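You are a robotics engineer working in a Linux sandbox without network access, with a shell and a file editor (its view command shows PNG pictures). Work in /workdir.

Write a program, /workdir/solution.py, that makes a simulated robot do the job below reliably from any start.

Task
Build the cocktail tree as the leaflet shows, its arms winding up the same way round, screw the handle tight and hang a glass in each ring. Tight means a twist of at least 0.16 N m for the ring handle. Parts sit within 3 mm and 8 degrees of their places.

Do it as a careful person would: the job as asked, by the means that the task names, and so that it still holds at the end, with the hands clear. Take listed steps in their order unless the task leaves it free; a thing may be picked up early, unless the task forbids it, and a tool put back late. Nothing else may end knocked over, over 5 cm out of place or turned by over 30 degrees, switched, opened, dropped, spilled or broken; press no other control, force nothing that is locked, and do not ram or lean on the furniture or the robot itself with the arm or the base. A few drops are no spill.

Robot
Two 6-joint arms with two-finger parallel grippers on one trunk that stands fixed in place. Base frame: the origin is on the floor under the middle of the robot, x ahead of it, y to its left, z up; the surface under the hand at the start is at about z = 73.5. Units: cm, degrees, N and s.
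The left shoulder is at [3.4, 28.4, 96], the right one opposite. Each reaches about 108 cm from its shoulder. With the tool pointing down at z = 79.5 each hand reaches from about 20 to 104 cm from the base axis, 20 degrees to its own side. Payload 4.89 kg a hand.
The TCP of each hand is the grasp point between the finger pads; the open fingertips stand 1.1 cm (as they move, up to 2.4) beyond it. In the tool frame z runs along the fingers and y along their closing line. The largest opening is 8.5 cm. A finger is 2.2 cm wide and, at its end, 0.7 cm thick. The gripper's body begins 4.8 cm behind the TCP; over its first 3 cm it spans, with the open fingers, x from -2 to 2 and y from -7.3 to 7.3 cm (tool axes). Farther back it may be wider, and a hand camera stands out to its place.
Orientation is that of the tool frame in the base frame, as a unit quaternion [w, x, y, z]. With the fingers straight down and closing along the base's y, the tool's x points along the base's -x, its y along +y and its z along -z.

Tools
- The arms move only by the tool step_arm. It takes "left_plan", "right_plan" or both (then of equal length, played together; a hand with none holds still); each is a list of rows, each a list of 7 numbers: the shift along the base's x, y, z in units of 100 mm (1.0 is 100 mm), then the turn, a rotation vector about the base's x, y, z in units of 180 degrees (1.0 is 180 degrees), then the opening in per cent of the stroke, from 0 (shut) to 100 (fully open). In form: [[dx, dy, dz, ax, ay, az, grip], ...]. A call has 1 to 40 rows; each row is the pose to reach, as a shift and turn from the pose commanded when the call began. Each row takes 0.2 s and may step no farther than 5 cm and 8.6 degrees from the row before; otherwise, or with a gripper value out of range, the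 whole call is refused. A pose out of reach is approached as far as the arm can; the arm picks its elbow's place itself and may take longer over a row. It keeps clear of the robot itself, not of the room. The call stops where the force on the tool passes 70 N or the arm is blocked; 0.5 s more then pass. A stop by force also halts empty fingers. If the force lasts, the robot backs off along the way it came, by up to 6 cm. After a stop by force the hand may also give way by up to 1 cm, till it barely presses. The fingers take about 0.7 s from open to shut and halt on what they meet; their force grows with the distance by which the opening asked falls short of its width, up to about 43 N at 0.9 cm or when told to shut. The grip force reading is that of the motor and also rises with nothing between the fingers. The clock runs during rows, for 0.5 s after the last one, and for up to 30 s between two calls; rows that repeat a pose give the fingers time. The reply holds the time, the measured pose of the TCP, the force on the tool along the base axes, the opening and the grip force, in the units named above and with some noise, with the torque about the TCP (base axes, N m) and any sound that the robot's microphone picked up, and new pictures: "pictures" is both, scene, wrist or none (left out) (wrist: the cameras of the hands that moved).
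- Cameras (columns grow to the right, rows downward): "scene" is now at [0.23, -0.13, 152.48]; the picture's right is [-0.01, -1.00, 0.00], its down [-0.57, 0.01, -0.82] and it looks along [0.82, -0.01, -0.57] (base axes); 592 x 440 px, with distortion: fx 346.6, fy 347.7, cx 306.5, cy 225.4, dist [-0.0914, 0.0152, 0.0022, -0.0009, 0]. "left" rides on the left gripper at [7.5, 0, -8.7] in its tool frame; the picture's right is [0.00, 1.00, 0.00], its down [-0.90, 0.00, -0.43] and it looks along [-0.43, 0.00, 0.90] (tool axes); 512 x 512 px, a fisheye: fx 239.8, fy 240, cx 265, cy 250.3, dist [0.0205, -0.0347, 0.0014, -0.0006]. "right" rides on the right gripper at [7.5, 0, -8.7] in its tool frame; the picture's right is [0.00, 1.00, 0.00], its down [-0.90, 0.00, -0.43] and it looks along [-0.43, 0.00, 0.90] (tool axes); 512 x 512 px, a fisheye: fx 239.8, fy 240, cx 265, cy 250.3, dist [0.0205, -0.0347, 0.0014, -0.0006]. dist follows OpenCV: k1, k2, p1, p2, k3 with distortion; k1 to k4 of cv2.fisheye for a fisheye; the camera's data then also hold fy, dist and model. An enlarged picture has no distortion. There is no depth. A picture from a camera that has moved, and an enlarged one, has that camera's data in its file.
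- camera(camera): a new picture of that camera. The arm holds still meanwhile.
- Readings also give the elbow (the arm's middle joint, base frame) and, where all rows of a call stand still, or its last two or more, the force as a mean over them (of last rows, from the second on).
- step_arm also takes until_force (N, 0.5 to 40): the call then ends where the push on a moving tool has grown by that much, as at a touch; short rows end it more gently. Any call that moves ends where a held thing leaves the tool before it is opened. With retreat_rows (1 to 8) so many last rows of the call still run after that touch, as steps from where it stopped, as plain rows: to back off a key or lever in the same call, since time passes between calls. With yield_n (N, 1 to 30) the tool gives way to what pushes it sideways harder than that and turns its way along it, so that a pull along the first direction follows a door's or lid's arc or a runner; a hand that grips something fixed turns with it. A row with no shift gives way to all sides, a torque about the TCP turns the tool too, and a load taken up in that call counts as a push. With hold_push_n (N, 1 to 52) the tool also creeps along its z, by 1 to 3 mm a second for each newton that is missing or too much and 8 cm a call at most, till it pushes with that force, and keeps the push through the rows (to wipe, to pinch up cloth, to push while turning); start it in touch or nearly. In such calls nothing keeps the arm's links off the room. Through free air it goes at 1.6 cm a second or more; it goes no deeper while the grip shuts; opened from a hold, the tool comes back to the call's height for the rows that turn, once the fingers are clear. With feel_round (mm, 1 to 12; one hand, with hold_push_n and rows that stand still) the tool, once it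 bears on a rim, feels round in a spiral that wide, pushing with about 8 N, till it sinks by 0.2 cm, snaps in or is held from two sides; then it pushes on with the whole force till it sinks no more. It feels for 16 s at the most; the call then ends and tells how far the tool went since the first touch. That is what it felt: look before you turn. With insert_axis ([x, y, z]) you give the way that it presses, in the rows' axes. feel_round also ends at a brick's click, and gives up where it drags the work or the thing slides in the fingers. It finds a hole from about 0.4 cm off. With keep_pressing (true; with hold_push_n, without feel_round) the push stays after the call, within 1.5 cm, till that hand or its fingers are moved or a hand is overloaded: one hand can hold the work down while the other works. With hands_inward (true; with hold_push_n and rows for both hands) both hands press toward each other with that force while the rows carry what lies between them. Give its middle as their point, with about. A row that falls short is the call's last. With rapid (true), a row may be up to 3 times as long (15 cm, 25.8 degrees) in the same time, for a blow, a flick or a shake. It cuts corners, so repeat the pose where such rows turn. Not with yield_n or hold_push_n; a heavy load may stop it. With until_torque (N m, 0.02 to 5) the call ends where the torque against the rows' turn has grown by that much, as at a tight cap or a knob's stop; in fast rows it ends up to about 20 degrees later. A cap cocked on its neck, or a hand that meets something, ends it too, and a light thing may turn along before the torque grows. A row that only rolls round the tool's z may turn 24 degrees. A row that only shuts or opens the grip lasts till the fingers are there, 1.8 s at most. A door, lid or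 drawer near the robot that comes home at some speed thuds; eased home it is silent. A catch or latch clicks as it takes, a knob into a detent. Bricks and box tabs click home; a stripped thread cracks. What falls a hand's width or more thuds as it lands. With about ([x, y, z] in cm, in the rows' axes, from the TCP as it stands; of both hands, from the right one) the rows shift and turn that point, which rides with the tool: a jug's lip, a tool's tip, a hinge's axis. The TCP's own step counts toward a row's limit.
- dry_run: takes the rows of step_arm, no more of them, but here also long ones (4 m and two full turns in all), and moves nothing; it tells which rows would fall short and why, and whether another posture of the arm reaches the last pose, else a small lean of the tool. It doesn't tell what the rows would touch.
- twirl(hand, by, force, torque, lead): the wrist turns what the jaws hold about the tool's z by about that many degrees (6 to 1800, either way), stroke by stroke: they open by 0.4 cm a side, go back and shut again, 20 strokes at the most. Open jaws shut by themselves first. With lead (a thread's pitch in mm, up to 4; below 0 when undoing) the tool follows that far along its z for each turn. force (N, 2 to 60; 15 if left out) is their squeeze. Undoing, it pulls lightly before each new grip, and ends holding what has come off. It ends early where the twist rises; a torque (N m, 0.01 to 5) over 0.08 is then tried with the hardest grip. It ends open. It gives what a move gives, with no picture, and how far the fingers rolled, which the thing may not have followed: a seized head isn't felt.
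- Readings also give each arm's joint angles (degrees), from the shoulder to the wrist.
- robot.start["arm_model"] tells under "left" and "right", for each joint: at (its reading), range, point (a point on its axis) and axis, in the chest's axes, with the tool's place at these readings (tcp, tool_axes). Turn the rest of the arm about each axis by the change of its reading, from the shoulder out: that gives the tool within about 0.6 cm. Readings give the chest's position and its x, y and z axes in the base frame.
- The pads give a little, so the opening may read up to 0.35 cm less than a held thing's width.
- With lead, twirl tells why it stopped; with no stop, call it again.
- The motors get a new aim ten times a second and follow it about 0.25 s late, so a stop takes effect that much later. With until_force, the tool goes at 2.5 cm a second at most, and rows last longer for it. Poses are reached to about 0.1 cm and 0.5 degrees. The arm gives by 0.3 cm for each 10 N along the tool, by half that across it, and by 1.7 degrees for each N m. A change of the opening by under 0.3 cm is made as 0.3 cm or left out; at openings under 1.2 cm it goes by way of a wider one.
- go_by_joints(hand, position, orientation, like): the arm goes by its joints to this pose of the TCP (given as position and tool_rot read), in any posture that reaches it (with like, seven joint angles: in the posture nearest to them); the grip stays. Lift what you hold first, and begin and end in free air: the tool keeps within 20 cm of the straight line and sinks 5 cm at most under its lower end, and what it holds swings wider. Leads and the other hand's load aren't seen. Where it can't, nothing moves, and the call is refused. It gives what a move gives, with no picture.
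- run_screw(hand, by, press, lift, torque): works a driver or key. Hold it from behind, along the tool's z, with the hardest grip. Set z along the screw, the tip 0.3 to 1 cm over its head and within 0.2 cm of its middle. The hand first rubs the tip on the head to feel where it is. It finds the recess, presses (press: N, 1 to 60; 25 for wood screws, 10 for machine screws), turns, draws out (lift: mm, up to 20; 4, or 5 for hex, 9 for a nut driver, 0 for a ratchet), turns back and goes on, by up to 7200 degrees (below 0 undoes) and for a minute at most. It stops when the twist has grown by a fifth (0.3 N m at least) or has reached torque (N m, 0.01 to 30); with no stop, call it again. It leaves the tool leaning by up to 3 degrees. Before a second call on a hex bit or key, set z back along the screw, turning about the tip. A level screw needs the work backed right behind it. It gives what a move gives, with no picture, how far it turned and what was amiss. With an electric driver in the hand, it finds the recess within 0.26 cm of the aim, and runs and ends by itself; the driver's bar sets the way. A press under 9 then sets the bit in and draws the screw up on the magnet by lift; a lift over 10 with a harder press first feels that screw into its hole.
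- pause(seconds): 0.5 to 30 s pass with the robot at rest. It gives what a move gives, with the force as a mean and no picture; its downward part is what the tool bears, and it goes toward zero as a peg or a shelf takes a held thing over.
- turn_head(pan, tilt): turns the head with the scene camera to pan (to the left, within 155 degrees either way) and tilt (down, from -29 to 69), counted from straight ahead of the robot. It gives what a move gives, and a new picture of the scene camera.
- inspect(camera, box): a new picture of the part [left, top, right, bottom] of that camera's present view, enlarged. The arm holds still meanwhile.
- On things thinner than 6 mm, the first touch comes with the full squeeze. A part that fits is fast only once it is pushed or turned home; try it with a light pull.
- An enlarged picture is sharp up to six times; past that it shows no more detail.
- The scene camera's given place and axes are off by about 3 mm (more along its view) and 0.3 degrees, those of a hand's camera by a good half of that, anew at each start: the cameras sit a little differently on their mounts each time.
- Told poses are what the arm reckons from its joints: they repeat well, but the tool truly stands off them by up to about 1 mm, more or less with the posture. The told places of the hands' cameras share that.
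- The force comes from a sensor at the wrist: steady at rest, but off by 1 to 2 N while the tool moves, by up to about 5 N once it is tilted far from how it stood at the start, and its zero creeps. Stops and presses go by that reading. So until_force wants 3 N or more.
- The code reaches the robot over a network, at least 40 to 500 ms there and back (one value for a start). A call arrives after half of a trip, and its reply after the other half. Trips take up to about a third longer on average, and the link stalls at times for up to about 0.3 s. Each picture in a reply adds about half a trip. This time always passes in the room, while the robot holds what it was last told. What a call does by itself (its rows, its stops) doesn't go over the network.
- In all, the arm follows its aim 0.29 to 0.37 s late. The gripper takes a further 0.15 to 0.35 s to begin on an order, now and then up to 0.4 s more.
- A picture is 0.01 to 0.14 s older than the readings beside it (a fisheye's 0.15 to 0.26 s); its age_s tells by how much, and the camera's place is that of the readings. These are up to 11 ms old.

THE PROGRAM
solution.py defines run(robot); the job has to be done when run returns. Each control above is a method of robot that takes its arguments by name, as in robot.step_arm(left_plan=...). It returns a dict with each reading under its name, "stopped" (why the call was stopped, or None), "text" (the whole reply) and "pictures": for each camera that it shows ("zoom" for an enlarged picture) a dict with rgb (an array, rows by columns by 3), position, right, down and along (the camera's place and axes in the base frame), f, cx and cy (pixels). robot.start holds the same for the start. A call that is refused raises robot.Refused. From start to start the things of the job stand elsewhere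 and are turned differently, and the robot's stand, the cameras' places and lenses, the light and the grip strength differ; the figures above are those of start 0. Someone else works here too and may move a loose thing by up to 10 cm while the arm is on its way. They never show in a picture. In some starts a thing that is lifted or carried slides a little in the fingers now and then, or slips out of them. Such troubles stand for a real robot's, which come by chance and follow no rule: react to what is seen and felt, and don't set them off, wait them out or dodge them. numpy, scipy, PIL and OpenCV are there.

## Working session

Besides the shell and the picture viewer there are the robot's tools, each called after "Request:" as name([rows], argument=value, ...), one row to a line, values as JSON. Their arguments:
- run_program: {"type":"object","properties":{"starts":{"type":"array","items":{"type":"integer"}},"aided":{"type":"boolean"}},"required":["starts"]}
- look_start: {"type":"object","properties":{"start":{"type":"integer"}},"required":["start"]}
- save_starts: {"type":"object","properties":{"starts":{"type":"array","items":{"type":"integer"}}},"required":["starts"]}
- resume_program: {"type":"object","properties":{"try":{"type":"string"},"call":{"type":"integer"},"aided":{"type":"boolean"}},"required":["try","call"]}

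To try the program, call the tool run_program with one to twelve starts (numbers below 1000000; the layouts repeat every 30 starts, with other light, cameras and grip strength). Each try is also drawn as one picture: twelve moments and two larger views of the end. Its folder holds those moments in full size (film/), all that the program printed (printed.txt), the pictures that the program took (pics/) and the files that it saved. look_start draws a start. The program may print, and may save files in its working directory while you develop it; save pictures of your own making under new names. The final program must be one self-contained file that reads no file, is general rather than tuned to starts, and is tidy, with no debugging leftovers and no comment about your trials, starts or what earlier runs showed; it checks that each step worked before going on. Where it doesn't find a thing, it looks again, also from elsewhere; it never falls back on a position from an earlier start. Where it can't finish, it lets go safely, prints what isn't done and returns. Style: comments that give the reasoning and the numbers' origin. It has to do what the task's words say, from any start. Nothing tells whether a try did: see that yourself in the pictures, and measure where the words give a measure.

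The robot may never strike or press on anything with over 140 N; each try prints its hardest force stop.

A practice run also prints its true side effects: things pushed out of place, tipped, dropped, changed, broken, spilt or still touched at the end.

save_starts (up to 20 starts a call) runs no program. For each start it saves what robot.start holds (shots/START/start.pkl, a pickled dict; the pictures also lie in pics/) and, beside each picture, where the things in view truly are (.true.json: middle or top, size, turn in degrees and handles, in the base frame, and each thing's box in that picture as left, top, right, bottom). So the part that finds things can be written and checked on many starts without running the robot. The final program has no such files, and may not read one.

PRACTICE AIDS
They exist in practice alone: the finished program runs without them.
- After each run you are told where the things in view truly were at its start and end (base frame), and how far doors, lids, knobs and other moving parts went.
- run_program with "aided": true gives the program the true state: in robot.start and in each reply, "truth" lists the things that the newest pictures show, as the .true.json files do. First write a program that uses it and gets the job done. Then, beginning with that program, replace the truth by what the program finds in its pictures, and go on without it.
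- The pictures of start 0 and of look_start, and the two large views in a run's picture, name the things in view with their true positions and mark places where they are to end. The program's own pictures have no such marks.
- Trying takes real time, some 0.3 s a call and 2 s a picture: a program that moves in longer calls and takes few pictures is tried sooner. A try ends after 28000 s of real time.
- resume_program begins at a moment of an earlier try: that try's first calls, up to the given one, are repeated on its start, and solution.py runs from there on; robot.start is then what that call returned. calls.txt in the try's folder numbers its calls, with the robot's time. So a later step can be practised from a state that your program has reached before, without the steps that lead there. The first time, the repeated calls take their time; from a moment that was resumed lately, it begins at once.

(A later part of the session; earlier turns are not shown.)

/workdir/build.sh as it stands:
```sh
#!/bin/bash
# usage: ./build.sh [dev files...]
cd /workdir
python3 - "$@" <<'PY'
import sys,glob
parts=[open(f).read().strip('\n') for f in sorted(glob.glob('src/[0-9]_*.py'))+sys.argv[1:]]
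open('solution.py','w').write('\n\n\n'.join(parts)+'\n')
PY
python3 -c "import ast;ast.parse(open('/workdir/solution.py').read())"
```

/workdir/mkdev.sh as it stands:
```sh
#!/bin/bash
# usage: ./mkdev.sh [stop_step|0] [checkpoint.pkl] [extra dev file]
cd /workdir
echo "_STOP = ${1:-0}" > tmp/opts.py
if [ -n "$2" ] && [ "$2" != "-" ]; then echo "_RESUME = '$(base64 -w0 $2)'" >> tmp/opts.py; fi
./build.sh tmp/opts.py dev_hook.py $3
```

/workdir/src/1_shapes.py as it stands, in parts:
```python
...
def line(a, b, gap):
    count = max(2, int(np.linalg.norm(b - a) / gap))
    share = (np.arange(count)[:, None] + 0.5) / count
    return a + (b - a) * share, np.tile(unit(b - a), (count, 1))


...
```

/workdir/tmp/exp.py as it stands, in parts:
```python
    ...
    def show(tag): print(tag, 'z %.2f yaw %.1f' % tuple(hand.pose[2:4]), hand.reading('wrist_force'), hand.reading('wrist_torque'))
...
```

View /workdir/tmp/m.png

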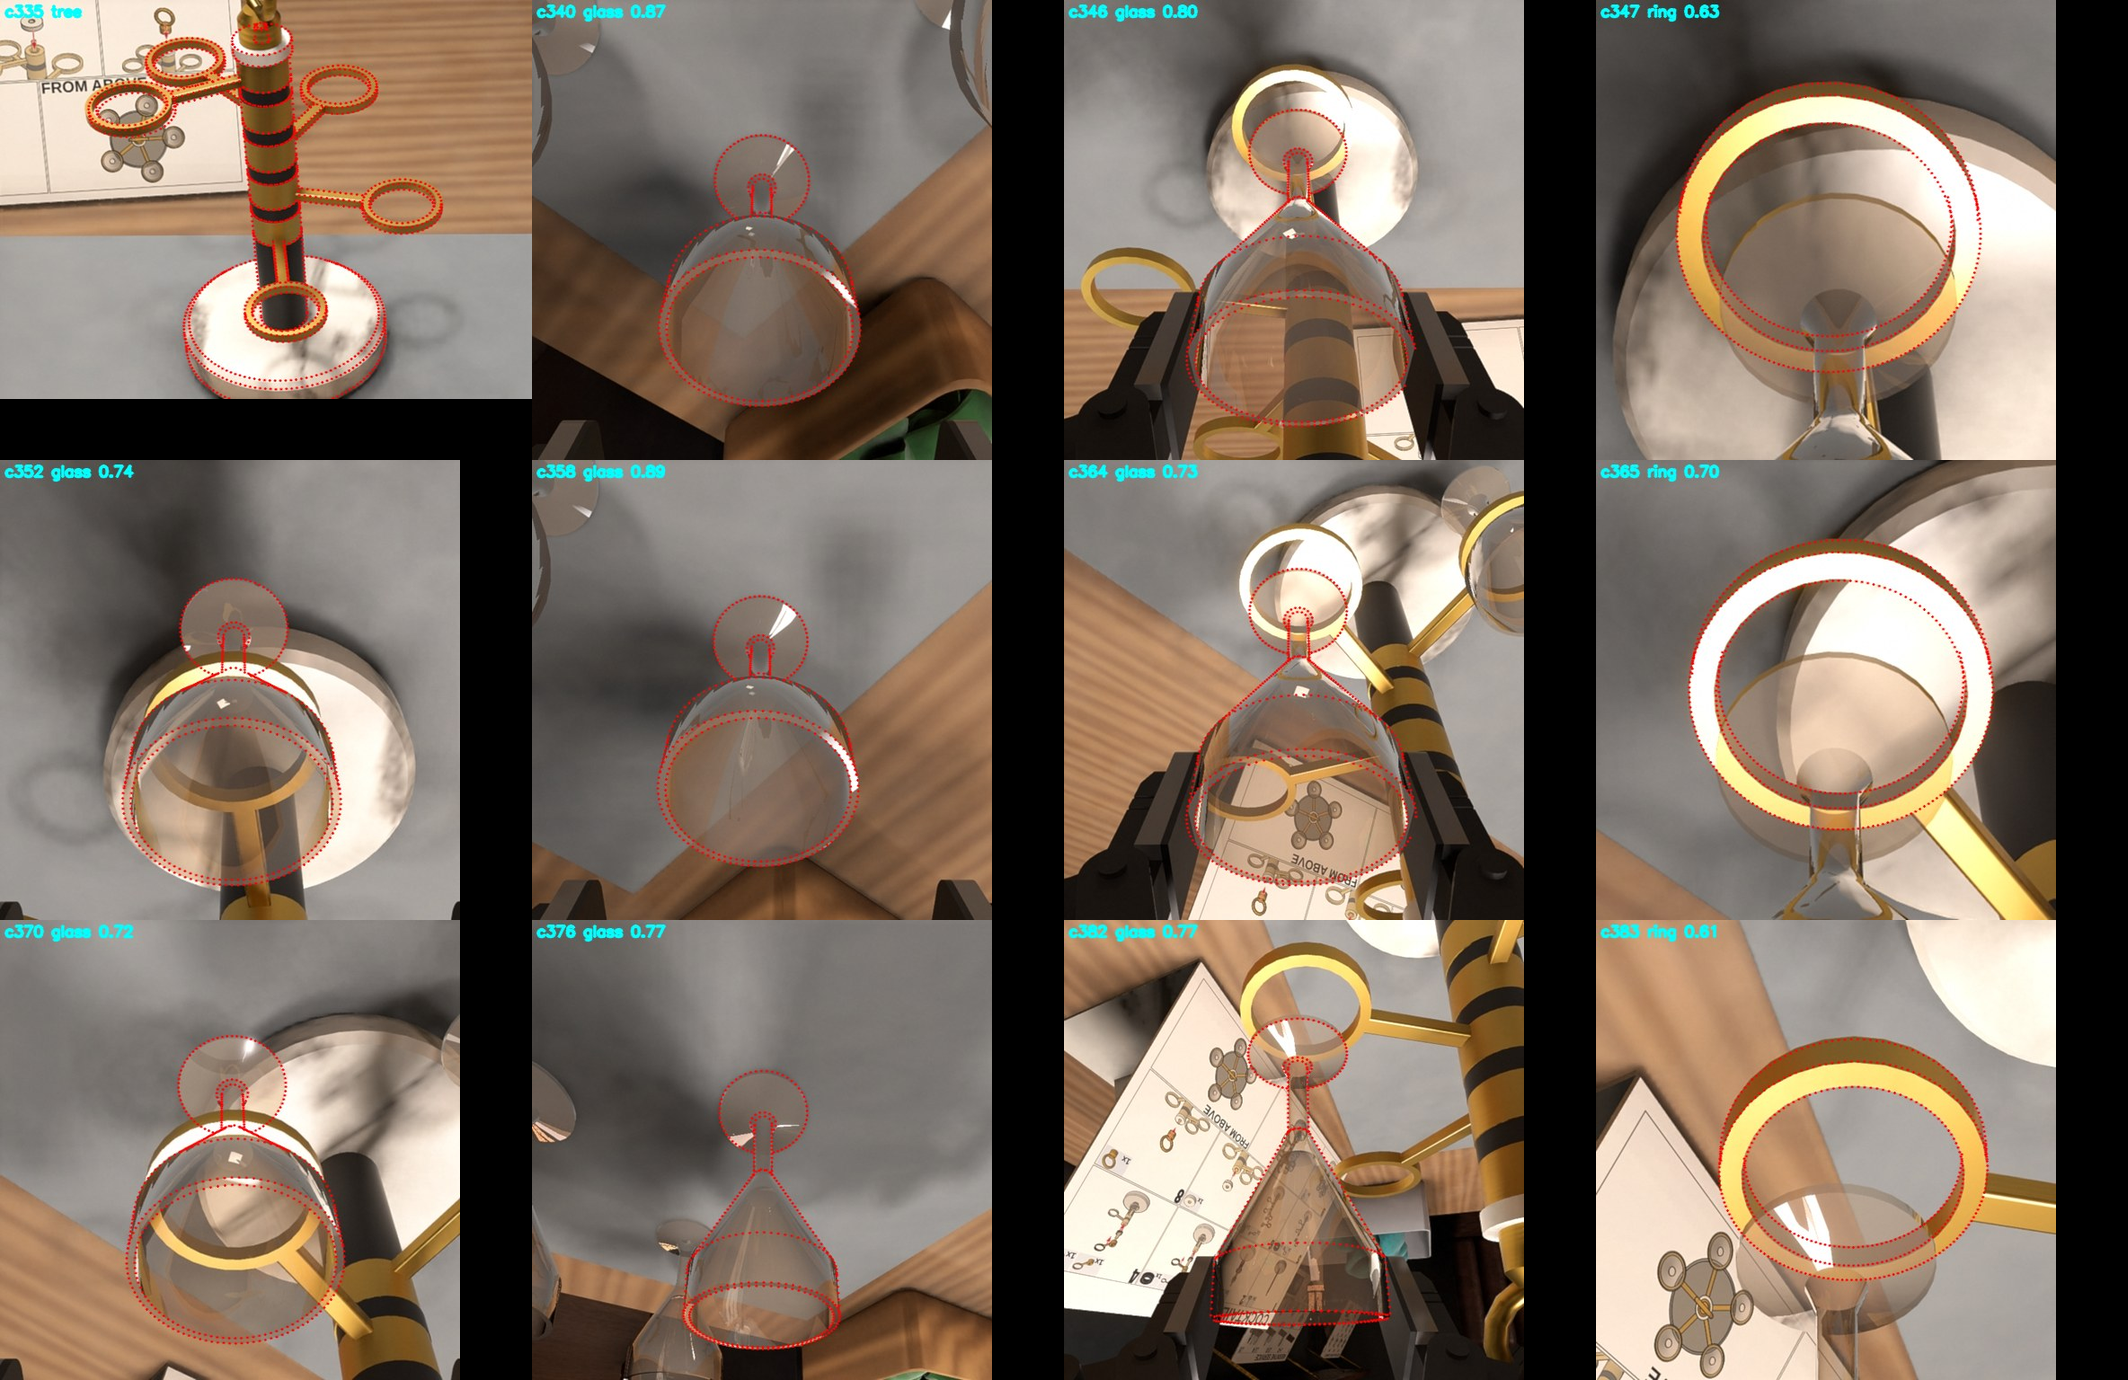

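View /workdir/runs/022_start0/film.png

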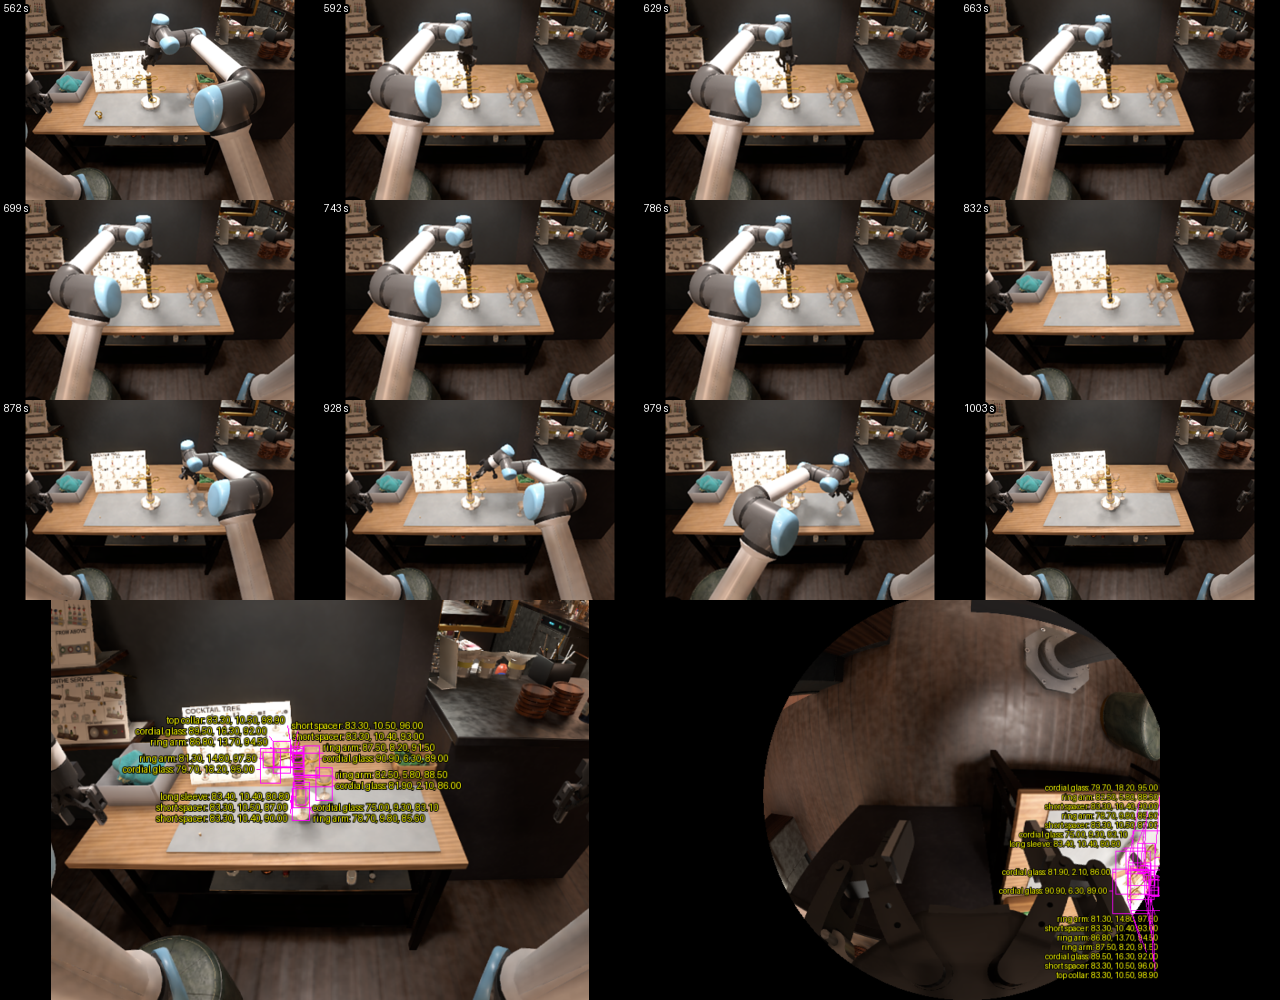

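```bash
cd /workdir
./mkdev.sh 0 -
```

```text
(no output)
```

Request:
run_program(starts=[31,32,33,34])

```text
start 31: the program ran to its end; ended at 1122 s after 474 calls; force stops 0; side effects: none; picture: runs/023_start31/film.png
truly, at the start (base frame, cm): long sleeve middle [90.3, -4.5, 78.1], turned -90.0 degrees; ring arm middle [90.8, 27.2, 75.4], turned 90.0 degrees; cordial glass middle [90.8, -18.0, 79.4], turned -90.0 degrees; short spacer middle [82.8, -4.0, 74.9], turned -90.0 degrees; ring arm middle [81.8, 27.2, 75.4], turned 90.0 degrees; cordial glass middle [90.8, -28.0, 79.4], turned -90.0 degrees; short spacer middle [75.8, -4.0, 74.9], turned -90.0 degrees; ring arm middle [72.8, 27.2, 75.4], turned 90.0 degrees; cordial glass middle [81.3, -18.5, 79.4], turned -90.0 degrees; short spacer middle [75.8, -10.5, 74.9], turned -90.0 degrees; ring arm middle [87.8, 42.2, 75.4], turned 90.0 degrees; cordial glass middle [81.3, -28.5, 79.4], turned -90.0 degrees; short spacer middle [82.8, -10.5, 74.9], turned -90.0 degrees; ring arm middle [78.8, 42.2, 75.4], turned 90.0 degrees; cordial glass middle [72.3, -23.0, 79.4], turned -90.0 degrees; top collar middle [90.3, -11.0, 74.8], turned -90.0 degrees
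truly, at the end (base frame, cm): long sleeve middle [84.6, 10.1, 80.8], turned -85.0 degrees; ring arm middle [88.9, 8.2, 91.5], turned -24.0 degrees; cordial glass middle [83.7, 1.6, 86.0], turned -77.0 degrees; short spacer middle [84.6, 10.1, 96.0], turned -87.0 degrees; ring arm middle [80.0, 9.2, 85.5], turned -169.0 degrees; cordial glass middle [76.5, 8.6, 83.0], turned -11.0 degrees; short spacer middle [84.6, 10.1, 87.0], turned -91.0 degrees; ring arm middle [82.4, 14.3, 97.5], turned 118.0 degrees; cordial glass middle [92.4, 6.6, 89.0], turned 1.0 degrees; short spacer middle [84.7, 10.1, 90.0], turned -84.0 degrees; ring arm middle [84.1, 5.4, 88.5], turned -96.0 degrees; cordial glass middle [90.6, 16.1, 92.0], turned -99.0 degrees; short spacer middle [84.6, 10.1, 93.0], turned -89.0 degrees; ring arm middle [88.0, 13.4, 94.5], turned 45.0 degrees; cordial glass middle [65.4, -30.7, 76.3], turned -63.0 degrees; top collar middle [84.6, 10.1, 98.9], turned -86.0 degrees
7.82  89.16 -78.    45.  ] n2  e[ 0.01 -0.02  0.  ] F[-0.6 -0.6 -0.6] T[ 0.03 -0.07  0.05] w5.35/21 
  c428 l [ 90.55  17.11 105.75 -90.    44.98] n37  e[ 0.01 -0.02 -0.02] F[-0.4 -0.4 -0.3] T[ 0.02 -0.04  0.03] w5.33/19 
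  c429 SEE glass [90.62 16.22 95.58] yaw -12.1 tilt 0.1 score 0.69 moved [ 0.04 -0.19 -0.  ] -0.0 truth-err 
      LOAD glass shift [-0.14  0.03  0.14] turn [0. 0. 0.] held [90.6  16.21 95.59] err 
  c430 SEE ring [90.73 16.15 93.64] yaw -169.0 tilt 0.0 score 0.65 moved [ 0.18 -0.3   0.03] -0.0 truth-err 
  c431 l [ 90.71  17.   105.78 -90.    44.98] n1  e[-0.06 -0.02 -0.02] F[-0.3  0.  -0.4] T[-0.02 -0.03  0.02] w5.33/20 
  c432 l [ 90.71  17.    96.73 -90.    44.98] n12 {'until_force': 4.0} e[ 0.01 -0.04  0.61] F[-0.6 -1.3  0. ] T[ 0.05  0.03 -0.02] w5.33/20 stopped in row 12 (left hand): FORCE;  on the row's line, as far along as the tool got
  c433 l [ 90.72  16.96  97.34 -89.89  45.33] n2  e[0.   0.07 0.03] F[ 0.  -0.7  0. ] T[ 0.04  0.   -0.02] w7.63/0 
  c434 l [ 90.71  21.3  102.13 -89.89  45.33] n3  e[0.03 0.03 0.09] F[-0.2 -1.   0.2] T[ 0.08 -0.02  0.01] w7.63/0 
  c435 SEE glass [90.55 16.13 87.08] yaw 0.0 tilt 0.3 score 0.49 moved [-0.19 -0.02 -0.  ] 0.0 truth-err 
STEP 22 hang_glass ring arm  [call 435, clock 1031, real 1722]
  c436 l [ 48.    55.99 104.01  -0.     0.  ] n18  e[ 0.   -0.01  0.05] F[-0.2 -0.8  0. ] T[ 0.12 -0.02 -0.01] w7.63/0 
  c439 STOCK 0.8s 
setback: no hand can bring a glass to its place
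  c440 SEE tree [84.78 10.21 74.46] yaw -169.1 score 0.80 was [84.76 10.23 74.46] -169.0 11.7s
  c443 STOCK 0.8s 
  c446 STOCK 0.8s 
setback: no hand can bring a glass to its place
  c447 SEE tree [84.78 10.21 74.46] yaw -169.1 score 0.80 was [84.76 10.23 74.46] -169.0 11.6s
  c450 STOCK 0.8s 
  c453 STOCK 0.8s 
setback: no hand can bring a glass to its place
  c454 SEE tree [84.78 10.21 74.46] yaw -169.1 score 0.80 was [84.76 10.23 74.46] -169.0 11.7s
  c457 STOCK 0.8s 
  c460 STOCK 0.7s 
setback: no hand can bring a glass to its place
  c461 SEE tree [84.78 10.21 74.46] yaw -169.1 score 0.80 was [84.76 10.23 74.46] -169.0 11.2s
  c464 STOCK 0.8s 
  c467 STOCK 0.7s 
setback: no hand can bring a glass to its place
  c468 SEE tree [84.78 10.21 74.46] yaw -169.2 score 0.80 was [84.76 10.23 74.46] -169.0 10.9s
  c471 STOCK 0.8s 
  c474 STOCK 0.8s 
setback: no hand can bring a glass to its place
STEP 23 clear_hands   [call 474, clock 1036, real 1884]
not done: hang a glass; clear the hands
END calls 474 clock 1036 real 1884

start 32: the program ran to its end; ended at 1164 s after 466 calls; force stops 0; side effects: none; picture: runs/023_start32/film.png
truly, at the start (base frame, cm): long sleeve middle [90.3, -4.5, 78.1], turned -90.0 degrees; ring arm middle [90.8, 27.2, 75.4], turned 90.0 degrees; cordial glass middle [90.8, -18.0, 79.4], turned -90.0 degrees; short spacer middle [82.8, -4.0, 74.9], turned -90.0 degrees; ring arm middle [81.8, 27.2, 75.4], turned 90.0 degrees; cordial glass middle [90.8, -28.0, 79.4], turned -90.0 degrees; short spacer middle [75.8, -4.0, 74.9], turned -90.0 degrees; ring arm middle [72.8, 27.2, 75.4], turned 90.0 degrees; cordial glass middle [81.3, -18.5, 79.4], turned -90.0 degrees; short spacer middle [75.8, -10.5, 74.9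], turned -90.0 degrees; ring arm middle [87.8, 42.2, 75.4], turned 90.0 degrees; cordial glass middle [81.3, -28.5, 79.4], turned -90.0 degrees; short spacer middle [82.8, -10.5, 74.9], turned -90.0 degrees; ring arm middle [78.8, 42.2, 75.4], turned 90.0 degrees; cordial glass middle [72.3, -23.0, 79.4], turned -90.0 degrees; top collar middle [90.3, -11.0, 74.8], turned -90.0 degrees
truly, at the end (base frame, cm): long sleeve middle [82.0, 10.2, 80.8], turned -129.0 degrees; ring arm middle [78.0, 12.8, 91.5], turned 147.0 degrees; cordial glass middle [91.5, -17.4, 76.7], turned -136.0 degrees; short spacer middle [81.9, 10.2, 87.0], turned -128.0 degrees; ring arm middle [77.9, 12.7, 85.5], turned 148.0 degrees; cordial glass middle [73.0, 17.7, 92.2], turned -96.0 degrees; short spacer middle [81.9, 10.2, 96.0], turned -153.0 degrees; ring arm middle [83.3, 14.7, 97.5], turned 73.0 degrees; cordial glass middle [81.3, -18.5, 79.4], turned -90.0 degrees; short spacer middle [81.9, 10.2, 93.0], turned -124.0 degrees; ring arm middle [78.3, 7.2, 88.5], turned -141.0 degrees; cordial glass middle [81.3, -28.5, 79.4], turned -90.0 degrees; short spacer middle [81.9, 10.2, 90.0], turned -149.0 degrees; ring arm middle [86.6, 10.4, 94.5], turned 2.0 degrees; cordial glass middle [72.3, -23.0, 79.4], turned -90.0 degrees; top collar middle [81.9, 10.2, 98.9], turned -133.0 degrees
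 along as the tool got
  c446 r [ 74.66  14.62  88.04 -18.    15.14] n11 {'until_force': 4.0} e[ 0.08 -0.02  7.9 ] F[-1.3  0.6 -0.4] T[-0.07 -0.21  0.  ] w5.12/22 stopped in row 2 (right hand): FORCE;  on the row's line, as far along as the tool got
  c447 r [ 74.66  14.62  88.04 -18.    15.14] n10 {'until_force': 4.0} e[ 0.07 -0.03  7.82] F[-1.6  0.6  0. ] T[-0.08 -0.2   0.01] w5.12/22 stopped in row 2 (right hand): FORCE;  on the row's line, as far along as the tool got
  c448 r [ 74.66  14.62  97.09 -18.    15.14] n1  e[-0.03 -0.03 -0.  ] F[-1.4  0.8 -1.1] T[-0.11 -0.24 -0.02] w5.12/22 
  c449 r [ 74.66  14.62  97.09 -18.    15.14] n4  e[-0.03 -0.03 -0.01] F[-1.5  1.  -1.4] T[-0.15 -0.27 -0.04] w5.12/22 
  c450 SEE glass [74.29 15.23 86.56] yaw 30.1 tilt 0.1 score 0.29 moved [-0.18  0.39 -0.03] -0.0 truth-err 
setback: the glass is not where it should be in the fingers
  c451 r [ 74.66  14.62  97.09 -18.    15.14] n2  e[-0.03 -0.03 -0.01] F[-1.8  1.  -0.8] T[-0.13 -0.28 -0.03] w5.12/22 
  c452 r [ 90.64 -18.12  89.46 -48.    15.14] n25  e[0.04 0.04 0.02] F[-1.8  0.7 -0.6] T[-0.1  -0.25  0.04] w5.12/22 
  c453 r [ 90.64 -18.12  84.36 -48.    15.14] n7 {'until_force': 4.0} e[0.03 0.01 0.  ] F[-1.4  1.  -0.1] T[-0.12 -0.17  0.04] w5.12/22 
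  c454 r [ 90.64 -18.12  84.36 -48.    15.14] n2  e[0.04 0.01 0.02] F[-1.1  0.7  0.1] T[-0.09 -0.16  0.02] w7.68/0 
  c455 r [ 89.59 -16.94  90.75 -48.    15.14] n3  e[-0.   -0.    0.01] F[-1.3  0.1 -0.3] T[ 0.   -0.2   0.02] w7.68/0 
  c456 r [ 48.01 -55.98 104.02   0.     0.  ] n19  e[-0.01  0.06 -0.04] F[-0.7  0.9 -0.5] T[-0.12 -0.11 -0.03] w7.68/0 
  c457 SEE tree [81.99 10.53 74.37] yaw 147.4 score 0.74 was [81.99 10.53 74.37] 147.5 5.8s
  c460 STOCK 1.2s gla(81.2,-28.7|0.61) gla(81.3,-18.6|0.61) gla(72.2,-23.1|0.60) gla(103.4,55.5|0.50) gla(98.4,16.2|0.45)
  c463 STOCK 1.2s gla(72.2,-23.1|0.61) gla(81.3,-28.7|0.61) gla(81.3,-18.6|0.60) gla(103.5,55.5|0.49)
  c464 l [ 98.12  16.76  89.07 -66.    45.  ] n26  e[ 0.04 -0.04  0.01] F[-0.2  1.3  3. ] T[ 0.25  0.14 -0.06] w7.68/0 
  c465 SEE glass [98.6  15.21 74.37] yaw 0.0 tilt 0.0 score 0.15 moved [ 0.22 -0.96  0.  ] 0.0 truth-err 
setback: the glass is not where it was
STEP 19 clear_hands   [call 465, clock 1158, real 1938]
  c466 l [ 48.01  56.02 104.02  -0.     0.  ] n22  e[-0.03 -0.06  0.01] F[ 0.5 -0.5  0.3] T[0.1  0.07 0.  ] w7.68/0 
not done: hang a glass; hang a glass; hang a glass; hang a glass; hang a glass; clear the hands
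END calls 466 clock 1164 real 1942

start 33: the program ran to its end; ended at 993 s after 418 calls; force stops 0; side effects: none; picture: runs/023_start33/film.png
truly, at the start (base frame, cm): long sleeve middle [90.3, -4.5, 78.1], turned -90.0 degrees; ring arm middle [90.8, 27.2, 75.4], turned 90.0 degrees; cordial glass middle [90.8, -18.0, 79.4], turned -90.0 degrees; short spacer middle [82.8, -4.0, 74.9], turned -90.0 degrees; ring arm middle [81.8, 27.2, 75.4], turned 90.0 degrees; cordial glass middle [90.8, -28.0, 79.4], turned -90.0 degrees; short spacer middle [75.8, -4.0, 74.9], turned -90.0 degrees; ring arm middle [72.8, 27.2, 75.4], turned 90.0 degrees; cordial glass middle [81.3, -18.5, 79.4], turned -90.0 degrees; short spacer middle [75.8, -10.5, 74.9], turned -90.0 degrees; ring arm middle [87.8, 42.2, 75.4], turned 90.0 degrees; cordial glass middle [81.3, -28.5, 79.4], turned -90.0 degrees; short spacer middle [82.8, -10.5, 74.9], turned -90.0 degrees; ring arm middle [78.8, 42.2, 75.4], turned 90.0 degrees; cordial glass middle [72.3, -23.0, 79.4], turned -90.0 degrees; top collar middle [90.3, -11.0, 74.8], turned -90.0 degrees
truly, at the end (base frame, cm): long sleeve middle [84.6, 10.2, 80.8], turned -81.0 degrees; ring arm middle [89.0, 8.5, 91.5], turned -21.0 degrees; cordial glass middle [84.3, 1.7, 86.0], turned 7.0 degrees; short spacer middle [84.5, 10.2, 96.0], turned -81.0 degrees; ring arm middle [80.0, 9.0, 85.5], turned -165.0 degrees; cordial glass middle [76.4, 8.0, 83.0], turned -6.0 degrees; short spacer middle [84.5, 10.2, 87.0], turned -86.0 degrees; ring arm middle [82.1, 14.2, 97.5], turned 122.0 degrees; cordial glass middle [81.3, -18.5, 79.4], turned -90.0 degrees; short spacer middle [84.6, 10.2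, 90.0], turned -79.0 degrees; ring arm middle [84.4, 5.4, 88.5], turned -92.0 degrees; cordial glass middle [81.3, -28.5, 79.4], turned -90.0 degrees; short spacer middle [84.5, 10.2, 93.0], turned -80.0 degrees; ring arm middle [87.5, 13.8, 94.5], turned 51.0 degrees; cordial glass middle [72.3, -23.0, 79.4], turned -90.0 degrees; top collar middle [84.5, 10.1, 98.9], turned 28.0 degrees
until_force': 4.0} e[ 0.   -0.01  0.46] F[-1.1 -0.9  0.3] T[-0.01 -0.06  0.02] w5.29/29 stopped in row 12 (right hand): FORCE;  on the row's line, as far along as the tool got
  c377 r [84.2   1.55 91.15 48.1  15.08] n2  e[0.   0.01 0.01] F[-0.4  0.1  0.5] T[-0.04 -0.07  0.02] w7.58/0 
  c378 r [83.12  0.37 97.54 48.1  15.08] n3  e[-0.02 -0.03  0.02] F[-0.4 -0.3 -0.3] T[ 0.05 -0.08  0.01] w7.58/0 
  c379 SEE glass [84.19  1.66 80.96] yaw 0.0 tilt 0.1 score 0.67 moved [-0.04 -0.   -0.05] 0.0 truth-err 
STEP 20 hang_glass ring arm  [call 379, clock 908, real 1540]
  c380 r [ 48.   -56.   104.01   0.     0.  ] n21  e[-0.02  0.02  0.01] F[ 0.8  0.2 -0.9] T[-0.02  0.09 -0.01] w7.58/0 
  c383 STOCK 1.3s gla(81.4,-18.4|0.63) gla(72.4,-22.9|0.60) gla(81.4,-28.5|0.59)
setback: no hand can bring a glass to its place
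  c384 SEE tree [84.52 10.27 74.31] yaw -165.0 score 0.84 was [84.67 10.28 74.31] -164.8 11.6s
  c387 STOCK 1.2s gla(81.4,-18.4|0.63) gla(72.4,-22.9|0.60) gla(81.4,-28.5|0.59)
  c390 STOCK 1.2s gla(81.4,-18.4|0.63) gla(72.4,-22.9|0.60) gla(81.4,-28.5|0.59)
setback: no hand can bring a glass to its place
  c391 SEE tree [84.51 10.27 74.31] yaw -165.0 score 0.84 was [84.67 10.28 74.31] -164.8 11.2s
  c394 STOCK 1.2s gla(81.4,-18.4|0.62) gla(72.4,-22.9|0.60) gla(81.4,-28.5|0.58)
  c397 STOCK 1.2s gla(81.4,-18.4|0.63) gla(72.4,-22.9|0.60) gla(81.4,-28.5|0.59)
setback: no hand can bring a glass to its place
  c398 SEE tree [84.52 10.27 74.31] yaw -165.0 score 0.84 was [84.67 10.28 74.31] -164.8 11.3s
  c401 STOCK 1.2s gla(81.4,-18.4|0.63) gla(72.4,-23.0|0.60) gla(81.4,-28.5|0.59)
  c404 STOCK 1.2s gla(81.4,-18.4|0.63) gla(72.4,-22.9|0.60) gla(81.4,-28.5|0.59)
setback: no hand can bring a glass to its place
  c405 SEE tree [84.51 10.27 74.31] yaw -165.0 score 0.83 was [84.67 10.28 74.31] -164.8 11.1s
  c408 STOCK 1.2s gla(81.4,-18.4|0.62) gla(72.4,-22.9|0.60) gla(81.4,-28.5|0.58)
  c411 STOCK 1.2s gla(81.4,-18.4|0.63) gla(72.4,-23.0|0.60) gla(81.4,-28.5|0.59)
setback: no hand can bring a glass to its place
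  c412 SEE tree [84.51 10.27 74.31] yaw -165.1 score 0.84 was [84.67 10.28 74.31] -164.8 11.8s
  c415 STOCK 1.1s gla(81.4,-18.4|0.63) gla(72.4,-23.0|0.60) gla(81.4,-28.5|0.59)
  c418 STOCK 1.2s gla(81.4,-18.4|0.63) gla(72.4,-23.0|0.60) gla(81.4,-28.5|0.58)
setback: no hand can bring a glass to its place
STEP 21 clear_hands   [call 418, clock 913, real 1698]
not done: hang a glass; hang a glass; hang a glass; clear the hands
END calls 418 clock 913 real 1698

start 34: the program ran to its end; ended at 821 s after 380 calls; force stops 0; side effects: none; picture: runs/023_start34/film.png
truly, at the start (base frame, cm): long sleeve middle [90.3, -4.5, 78.1], turned -90.0 degrees; ring arm middle [90.8, 27.2, 75.4], turned 90.0 degrees; cordial glass middle [90.8, -18.0, 79.4], turned -90.0 degrees; short spacer middle [82.8, -4.0, 74.9], turned -90.0 degrees; ring arm middle [81.8, 27.2, 75.4], turned 90.0 degrees; cordial glass middle [90.8, -28.0, 79.4], turned -90.0 degrees; short spacer middle [75.8, -4.0, 74.9], turned -90.0 degrees; ring arm middle [72.8, 27.2, 75.4], turned 90.0 degrees; cordial glass middle [81.3, -18.5, 79.4], turned -90.0 degrees; short spacer middle [75.8, -10.5, 74.9], turned -90.0 degrees; ring arm middle [87.8, 42.2, 75.4], turned 90.0 degrees; cordial glass middle [81.3, -28.5, 79.4], turned -90.0 degrees; short spacer middle [82.8, -10.5, 74.9], turned -90.0 degrees; ring arm middle [78.8, 42.2, 75.4], turned 90.0 degrees; cordial glass middle [72.3, -23.0, 79.4], turned -90.0 degrees; top collar middle [90.3, -11.0, 74.8], turned -90.0 degrees
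truly, at the end (base frame, cm): long sleeve middle [84.8, 10.0, 80.8], turned -78.0 degrees; ring arm middle [89.2, 8.6, 91.5], turned -18.0 degrees; cordial glass middle [90.8, -18.0, 79.4], turned -90.0 degrees; short spacer middle [84.7, 10.0, 87.0], turned -85.0 degrees; ring arm middle [80.2, 8.7, 85.5], turned -163.0 degrees; cordial glass middle [90.8, -28.0, 79.4], turned -90.0 degrees; short spacer middle [84.8, 10.0, 96.0], turned -109.0 degrees; ring arm middle [82.0, 13.9, 97.4], turned 125.0 degrees; cordial glass middle [81.3, -18.5, 79.4], turned -90.0 degrees; short spacer middle [84.8, 10.1, 93.0], turned -37.0 degrees; ring arm middle [84.7, 5.4, 88.5], turned -90.0 degrees; cordial glass middle [81.3, -28.5, 79.4], turned -90.0 degrees; short spacer middle [84.7, 10.1, 90.0], turned -79.0 degrees; ring arm middle [87.5, 13.9, 94.5], turned 54.0 degrees; cordial glass middle [72.3, -23.0, 79.4], turned -90.0 degrees; top collar middle [84.6, 10.1, 99.0], turned 30.0 degrees
] F[-0.5  1.   0.2] T[-0.12 -0.07 -0.05] w4.80/0 
  c340 l [ 48.    55.98 104.01  -0.     0.  ] n11  e[ 0.02 -0.03 -0.03] F[-0.2 -0.6 -0.2] T[ 0.11 -0.03 -0.01] w4.80/0 
  c341 r [ 69.85 -13.32 112.39  -0.    15.  ] n14  e[ 0.01  0.02 -0.05] F[-0.8 -0.3 -0.1] T[ 0.03 -0.11  0.03] w5.80/0 
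  c348 r [ 48.   -56.02 104.01   0.     0.  ] n14  e[ 0.   -0.02  0.02] F[-0.7  0.5  0.6] T[-0.07 -0.08  0.  ] w5.80/0 
  c348 STOCK 4.1s han(70.4,42.7|0.60)
  c351 STOCK 2.7s han(68.1,43.8|0.54) gla(91.4,-28.3|0.60) gla(72.4,-23.2|0.60) gla(81.6,-18.6|0.58) gla(91.2,-18.1|0.57) gla(81.7,-28.9|0.57)
  c352 l [ 70.36  42.23  85.87 -92.12 -34.  ] n20  e[-0.02 -0.01 -0.02] F[-0.3 -1.6 -0.5] T[ 0.23 -0.06  0.02] w4.80/0 
  c353 SEE ring handle [70.07 42.37 74.39] yaw 85.6 tilt 0.0 score 0.41 moved [-0.31 -0.3  -0.  ] -2.3 truth-err 
setback: the ring handle is not where it was
  c354 l [ 48.    55.98 104.01  -0.     0.  ] n22  e[-0.03  0.04  0.  ] F[ 0.5 -0.7  0. ] T[ 0.13  0.06 -0.02] w4.80/0 
  c355 SEE tree [84.71 10.49 74.39] yaw -162.3 score 0.69 was [84.57 10.23 74.39] -162.7 7.2s
  c358 STOCK 2.8s han(68.0,43.7|0.55) gla(72.4,-23.2|0.60) gla(91.3,-28.3|0.60) gla(81.5,-18.6|0.59) gla(91.2,-18.1|0.58) gla(81.7,-28.9|0.57)
  c359 l [ 69.85  30.68 112.39   0.    15.  ] n11  e[0.03 0.04 0.03] F[-0.2  0.7 -0.1] T[-0.07 -0.05 -0.02] w4.80/0 
  c366 l [ 48.    55.98 104.01  -0.     0.  ] n11  e[-0.01  0.   -0.04] F[ 0.7 -0.7 -0.1] T[0.12 0.09 0.01] w4.80/0 
  c367 r [ 69.85 -13.32 112.39  -0.    15.  ] n14  e[ 0.03  0.02 -0.03] F[-0.9 -0.5 -0.1] T[ 0.07 -0.13  0.03] w5.80/0 
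  c374 r [ 48.   -56.02 104.01   0.     0.  ] n14  e[ 0.    0.01 -0.02] F[-0.4  0.3 -0.3] T[-0.04 -0.05  0.01] w5.80/0 
  c374 STOCK 4.7s han(70.4,42.8|0.62)
  c377 STOCK 2.6s han(67.7,43.6|0.55) gla(91.3,-28.3|0.60) gla(72.4,-23.2|0.59) gla(81.6,-18.6|0.59) gla(91.3,-18.1|0.58) gla(81.7,-28.9|0.56)
  c378 l [ 70.34  42.36  85.87 -91.61 -34.  ] n20  e[-0.03  0.01  0.02] F[ 0.3 -1.1  0. ] T[0.15 0.02 0.06] w4.80/0 
  c379 SEE ring handle [69.85 42.29 74.39] yaw 95.2 tilt 0.0 score 0.44 moved [-0.5  -0.51 -0.  ] 6.8 truth-err 
setback: the ring handle is not where it was
STEP 17 clear_hands   [call 379, clock 816, real 1106]
  c380 l [ 48.    55.98 104.01  -0.     0.  ] n22  e[-0.02 -0.02 -0.01] F[-0.2 -0.1 -0.1] T[ 0.04 -0.05 -0.02] w4.80/0 
not done: start the handle; tighten the handle; hang a glass; hang a glass; hang a glass; hang a glass; hang a glass; clear the hands
END calls 380 clock 821 real 1110
```

```bash
cd /workdir && cat > show.sh <<'E'
#!/bin/bash
# usage: ./show.sh RUN [pattern] [width] -- compact log
grep -E "${2:-STEP|SOUND|setback|Error|stopped|not |slipped|END|mount}" runs/$1/printed.txt | sed -e 's/truth-err *$//' -e "s/{'until_force': /{uf/" -e 's/  */ /g' -e 's/on the row.s line.*//' -e 's/stopped in row/stop/' -e 's/ ([a-z]* hand):/ /' | cut -c1-${3:-170}
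E
for s in 31 32 33 34; do echo "=== $s"; ./show.sh 023_start$s "SOUND|setback|Error|not |slipped|END|mount|leaves|left the|LOAD|STEP" 130 | grep -v "STEP.*thread" | head -70; done
```

```text
=== 31
STEP 1 get_bearings [call 0, clock 0, real 0]
STEP 2 calibrate left [call 23, clock 34, real 55]
 mount [-0.21 0.11 0.22] mat 74.39 head [-0.23 0. 0.39]
STEP 3 calibrate right [call 38, clock 75, real 89]
 mount [-0.2 -0.03 -0.12] mat 74.46 head [-0.25 0.1 0.46]
STEP 4 draw_base_near [call 51, clock 107, real 117]
 LOAD long sleeve shift [ 0.04 -0.05 0.01] turn [-0. 0. 0.] held [ 87.51 9.59 101.04] err 
 LOAD ring arm shift [-0.08 0.09 -0.06] turn [ 1.15 0. -0.89] held [ 85.98 12.77 101.04] err 
 LOAD short spacer shift [ 0.03 -0.05 0.04] turn [ 0. -0. -0.] held [ 87.64 9.6 101.07] err 
 LOAD ring arm shift [ 0.01 -0.06 0.1 ] turn [-0.7 0. 0.55] held [ 85.05 7.32 101.01] err 
 LOAD short spacer shift [-0.03 -0.06 -0.06] turn [ 0. -0. -0.] held [ 81.83 10.26 101.09] err 
 LOAD ring arm shift [-0.02 -0.12 0.05] turn [-0.55 0. 0.81] held [ 84.57 13.14 100.96] err 
 LOAD short spacer shift [-0.05 -0.11 -0.11] turn [ 0.39 -1.82 0.34] held [ 87.52 9.38 101.13] err 
 LOAD ring arm shift [0.02 0.11 0.09] turn [ 0.58 0. -1.59] held [ 83.41 7.77 101. ] err 
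 LOAD short spacer shift [-0.03 0.05 0.05] turn [-0. -0. 0.] held [ 87.33 11.47 101.01] err 
 LOAD ring arm shift [ 0.04 -0.11 0.08] turn [-0.37 0.01 1.01] held [ 85.52 12.92 100.99] err 
 LOAD top collar shift [ 0.01 -0.06 0.01] turn [-0. -0. 0.] held [ 82.05 11.09 101.09] err 
STEP 16 start_handle [call 260, clock 601, real 795]
 LOAD ring handle shift [ 0.08 -0.01 -0.08] turn [-0. 0. 0.09] held [ 82.38 11.83 101.1 ] err 
STEP 17 tighten_handle [call 282, clock 650, real 914]
 c331 SCREW -180 -> [ 84.78 10.15 102.48 3.55 0.11] F[ 0.5 -1.4 -0.4] T[ 0.17 0.11 -0.18] stop 12  the torque grew by the amount a
 c335 SCREW -26 -> [ 84.67 10.1 102.49 -16.8 0.02] F[-0.1 -1.1 -0.3] T[ 0.07 0.04 -0.18] stop 12  the torque grew by the amount as
STEP 18 hang_glass ring arm [call 338, clock 846, real 1460]
 LOAD glass shift [ 0.13 -0.01 0.28] turn [-0. -0. -0.] held [76.36 8.54 86.28] err 
 LOAD glass shift [-0.45 0.01 0.46] turn [-0. -0. -0.] held [76.83 8.89 86.54] err 
STEP 19 hang_glass ring arm [call 363, clock 894, real 1535]
 LOAD glass shift [ 0.05 -0.07 -0.03] turn [-0. 0. -0.] held [83.77 1.67 89.59] err 
STEP 20 hang_glass ring arm [call 381, clock 926, real 1579]
 c392 r [ 92.26 6.01 102.69 72. 45.02] n32 e[-11.52 -24.17 -13.49] F[-0.4 0.3 -0.2] T[-0.04 -0.05 0. ] w4.56/0 stop 1  the held th
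setback: the right hand was stopped: stop 1  the held thing left the tool; the commanded pose is now the measured one
the glass has slipped out of the fingers
 LOAD glass shift [-0.08 -0.21 0.03] turn [0. 0. 0.] held [92.76 6.64 92.62] err 
STEP 21 hang_glass ring arm [call 417, clock 994, real 1672]
 LOAD glass shift [-0.14 0.03 0.14] turn [0. 0. 0.] held [90.6 16.21 95.59] err 
STEP 22 hang_glass ring arm [call 435, clock 1031, real 1722]
setback: no hand can bring a glass to its place
setback: no hand can bring a glass to its place
setback: no hand can bring a glass to its place
setback: no hand can bring a glass to its place
setback: no hand can bring a glass to its place
setback: no hand can bring a glass to its place
STEP 23 clear_hands [call 474, clock 1036, real 1884]
not done: hang a glass; clear the hands
END calls 474 clock 1036 real 1884
=== 32
STEP 1 get_bearings [call 0, clock 0, real 0]
STEP 2 calibrate left [call 23, clock 37, real 56]
 mount [-0.03 0.11 -0.22] mat 74.26 head [-0.91 0.56 0.26]
STEP 3 calibrate right [call 38, clock 80, real 91]
 mount [0.04 0.1 0.09] mat 74.37 head [-1.04 0.54 0.37]
STEP 4 draw_base_near [call 51, clock 114, real 119]
 LOAD long sleeve shift [ 0.02 -0.05 -0.01] turn [-0. 0. 0.] held [ 87.63 9.67 100.97] err 
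 LOAD ring arm shift [ 0.15 -0.11 0.19] turn [ 1.11 0. -0.86] held [ 85.74 13.31 100.99] err 
 LOAD short spacer shift [-0.05 -0.13 0.11] turn [ 0. 0. -0.] held [ 87.52 11.03 100.86] err 
 LOAD ring arm shift [-0.23 0.01 -0.16] turn [-0.61 0. 0.48] held [ 84.94 7.77 100.88] err 
 LOAD short spacer shift [-0.02 -0.05 -0.06] turn [-0.1 -1.72 -0.09] held [ 87.5 9.5 101.04] err 
 LOAD ring arm shift [ 0.19 -0.1 0.12] turn [-0.12 0. 0.18] held [ 83.11 8.09 100.94] err 
 LOAD short spacer shift [-0.02 -0.06 0.1 ] turn [ 0. 0. -0.] held [ 83.08 12.74 100.9 ] err 
 LOAD ring arm shift [-0.07 -0.1 0.01] turn [ 0.43 0. -1.18] held [ 83.16 7.78 100.94] err 
 LOAD ring arm shift [ 0. 0.01 -0.03] turn [-0.62 0. 1.68] held [ 83.59 7.8 100.97] err 
 LOAD short spacer shift [-0.06 -0.11 0.1 ] turn [ 0. 0. -0.] held [ 83.15 7.86 100.84] err 
 LOAD ring arm shift [-0.08 0.03 0.04] turn [-0.52 -0. 1.43] held [ 85.28 13.24 100.92] err 
 LOAD top collar shift [ 0.05 -0.05 -0.03] turn [-0. -0. 0.] held [ 82.05 11.28 101.09] err 
STEP 16 start_handle [call 264, clock 629, real 821]
 LOAD ring handle shift [ 0.02 -0.1 -0.02] turn [ 0. 0. -0.2] held [ 82.23 12.02 101. ] err 
STEP 17 tighten_handle [call 286, clock 681, real 946]
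 c335 SCREW -180 -> [ 84.75 10.18 102.52 19.34 0.06] F[ 1.3 -4.4 -0.4] T[ 0.17 -0.04 -0.09] stop 10  the torque grew by the amount
STEP 18 hang_glass ring arm [call 342, clock 882, real 1486]
 LOAD glass shift [-0.26 0.05 0.09] turn [0. 0. 0.] held [76.81 10.98 87.06] err 
setback: the ring is not where it was
 LOAD glass shift [-0.05 0.06 -0.06] turn [-0. -0. -0.] held [75.62 12.66 87.15] err 
setback: the ring is not where it was
setback: the glass is not where it should be in the fingers
the glass has slipped out of the fingers
setback: the glass is not where it was
 LOAD glass shift [0.36 0.19 0.25] turn [-0. -0. -0.] held [74.46 15.4 86.28] err 
setback: the glass is not where it should be in the fingers
setback: the glass is not where it was
STEP 19 clear_hands [call 465, clock 1158, real 1938]
not done: hang a glass; hang a glass; hang a glass; hang a glass; hang a glass; clear the hands
END calls 466 clock 1164 real 1942
=== 33
STEP 1 get_bearings [call 0, clock 0, real 0]
STEP 2 calibrate left [call 23, clock 32, real 56]
 mount [-0.14 0.13 0.03] mat 74.37 head [-0.23 -0.04 0.37]
STEP 3 calibrate right [call 38, clock 72, real 90]
 mount [ 0.17 0.03 -0.16] mat 74.31 head [-0.34 -0.21 0.31]
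STEP 4 draw_base_near [call 51, clock 104, real 117]
 LOAD long sleeve shift [-0.04 -0.03 -0.01] turn [ 0. 0. -0.] held [ 87.49 9.61 100.86] err 
 LOAD ring arm shift [ 0.14 -0.02 0.06] turn [ 1.37 0. -1.07] held [ 85.77 12.83 101.05] err 
 LOAD short spacer shift [ 0.01 -0.02 0.01] turn [ 0. -0. -0.] held [ 87.41 9.59 100.98] err 
 LOAD ring arm shift [-0.02 0.03 -0.16] turn [-1.29 0.01 1.01] held [ 84.84 7.27 100.97] err 
 LOAD short spacer shift [ 0.01 -0.05 -0.03] turn [ 0. 0. -0.] held [ 81.71 10.25 100.9 ] err 
 LOAD ring arm shift [-0.01 -0. -0.06] turn [-0.6 -0. 0.9] held [ 84.21 12.95 100.96] err 
 LOAD short spacer shift [ 0.05 -0.02 0. ] turn [ 0. -0. -0.] held [ 87.43 9.29 100.91] err 
 LOAD ring arm shift [ 0.03 -0.04 -0.02] turn [ 0.83 0. -2.31] held [ 83.06 7.58 100.96] err 
 LOAD short spacer shift [ 0.07 -0.06 -0.06] turn [-0. -0. 0.] held [ 87.05 11.6 101. ] err 
 LOAD ring arm shift [-0. 0.07 -0.03] turn [-0.6 -0.01 1.67] held [ 85.09 13.02 100.96] err 
 LOAD top collar shift [ 0.02 -0.09 0.01] turn [-0. 0. 0.] held [ 82.66 8.15 100.93] err 
STEP 16 start_handle [call 260, clock 590, real 783]
 LOAD ring handle shift [ 0.12 -0.01 -0.17] turn [ 0. -0. 0.49] held [ 82.18 11.64 101.05] err 
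 LOAD ring handle shift [ 0.07 -0.03 -0. ] turn [0.38 1.55 0.53] held [ 82.22 11.82 100.88] err 
STEP 17 tighten_handle [call 288, clock 645, real 916]
 c337 SCREW -180 -> [ 84.64 10.3 102.27 27.41 -0.22] F[-0.2 -0.7 0.8] T[ 0.13 -0.02 -0.07] stop 7  the torque grew by the amount a
STEP 18 hang_glass ring arm [call 344, clock 838, real 1444]
 LOAD glass shift [-0.02 0.03 -0.01] turn [0. 0. 0.] held [76.48 8.08 86.47] err 
STEP 19 hang_glass ring arm [call 361, clock 876, real 1496]
 LOAD glass shift [-0.03 0.04 -0.01] turn [0. 0. 0.] held [84.14 1.87 89.49] err 
STEP 20 hang_glass ring arm [call 379, clock 908, real 1540]
setback: no hand can bring a glass to its place
setback: no hand can bring a glass to its place
setback: no hand can bring a glass to its place
setback: no hand can bring a glass to its place
setback: no hand can bring a glass to its place
setback: no hand can bring a glass to its place
STEP 21 clear_hands [call 418, clock 913, real 1698]
not done: hang a glass; hang a glass; hang a glass; clear the hands
END calls 418 clock 913 real 1698
=== 34
STEP 1 get_bearings [call 0, clock 0, real 0]
STEP 2 calibrate left [call 7, clock 7, real 27]
 mount [-0.05 -0. -0.07] mat 74.32 head [-1.03 0.26 0.32]
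STEP 3 calibrate right [call 22, clock 56, real 66]
 mount [-0.1 -0.12 0.21] mat 74.39 head [-1.06 0.26 0.39]
STEP 4 draw_base_near [call 35, clock 88, real 94]
 LOAD long sleeve shift [ 0.03 -0.15 0.05] turn [ 0. 0. -0.] held [ 87.47 11.08 100.97] err 
 LOAD ring arm shift [ 0.1 -0.08 0.2 ] turn [ 1.63 0. -1.26] held [ 85.78 13.03 100.96] err 
 LOAD short spacer shift [-0.01 -0.14 0.07] turn [-0. -0. 0.] held [ 87.41 11.09 100.95] err 
 LOAD ring arm shift [-0.18 -0.01 -0.16] turn [-0. -0. 0.] held [ 85.14 7.5 100.93] err 
 LOAD short spacer shift [ 0.02 -0.02 -0.02] turn [-0. -0. 0.] held [ 87.42 9.26 101.03] err 
 LOAD ring arm shift [-0.2 -0.01 -0.1 ] turn [ 0.79 0.01 -1.16] held [ 84.21 13.25 100.98] err 
 LOAD ring arm shift [-0.02 0.01 -0.01] turn [-0.9 -0. 1.32] held [ 84.43 13.05 101.01] err 
 LOAD short spacer shift [ 0.05 -0.04 -0.03] turn [-0. 0. 0.] held [ 81.75 10.8 101.03] err 
 LOAD ring arm shift [ 0.07 -0.1 0.07] turn [ 0.08 -0. -0.23] held [ 83.06 7.8 100.98] err 
 LOAD short spacer shift [-0.03 -0.09 0.06] turn [-0. 0. 0.] held [ 83.01 7.69 100.92] err 
 LOAD ring arm shift [-0.08 0.05 0. ] turn [ 0.3 -0. -0.83] held [ 85.32 13.08 100.99] err 
 LOAD top collar shift [ 0.14 -0.13 0.01] turn [-0. 0. 0.] held [ 82.64 8.18 101.02] err 
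STEP 16 start_handle [call 252, clock 587, real 798]
 c262 l [69.74 43.53 85.66 90.26 0. ] n4 e[-0.04 0.01 -0.04] F[-0.6 0. -0.7] T[ 0.02 -0.11 -0.02] w0.00/32 stop 4  the held thing 
setback: the left hand was stopped: stop 4  the held thing left the tool; the commanded pose is now the measured one
the ring handle has slipped out of the fingers
setback: the ring handle is not where it was
setback: the ring handle is not where it was
setback: the ring handle is not where it was
setback: the ring handle is not where it was
setback: the ring handle is not where it was
STEP 17 clear_hands [call 379, clock 816, real 1106]
not done: start the handle; tighten the handle; hang a glass; hang a glass; hang a glass; hang a glass; hang a glass; clear the ha
END calls 380 clock 821 real 1110
```

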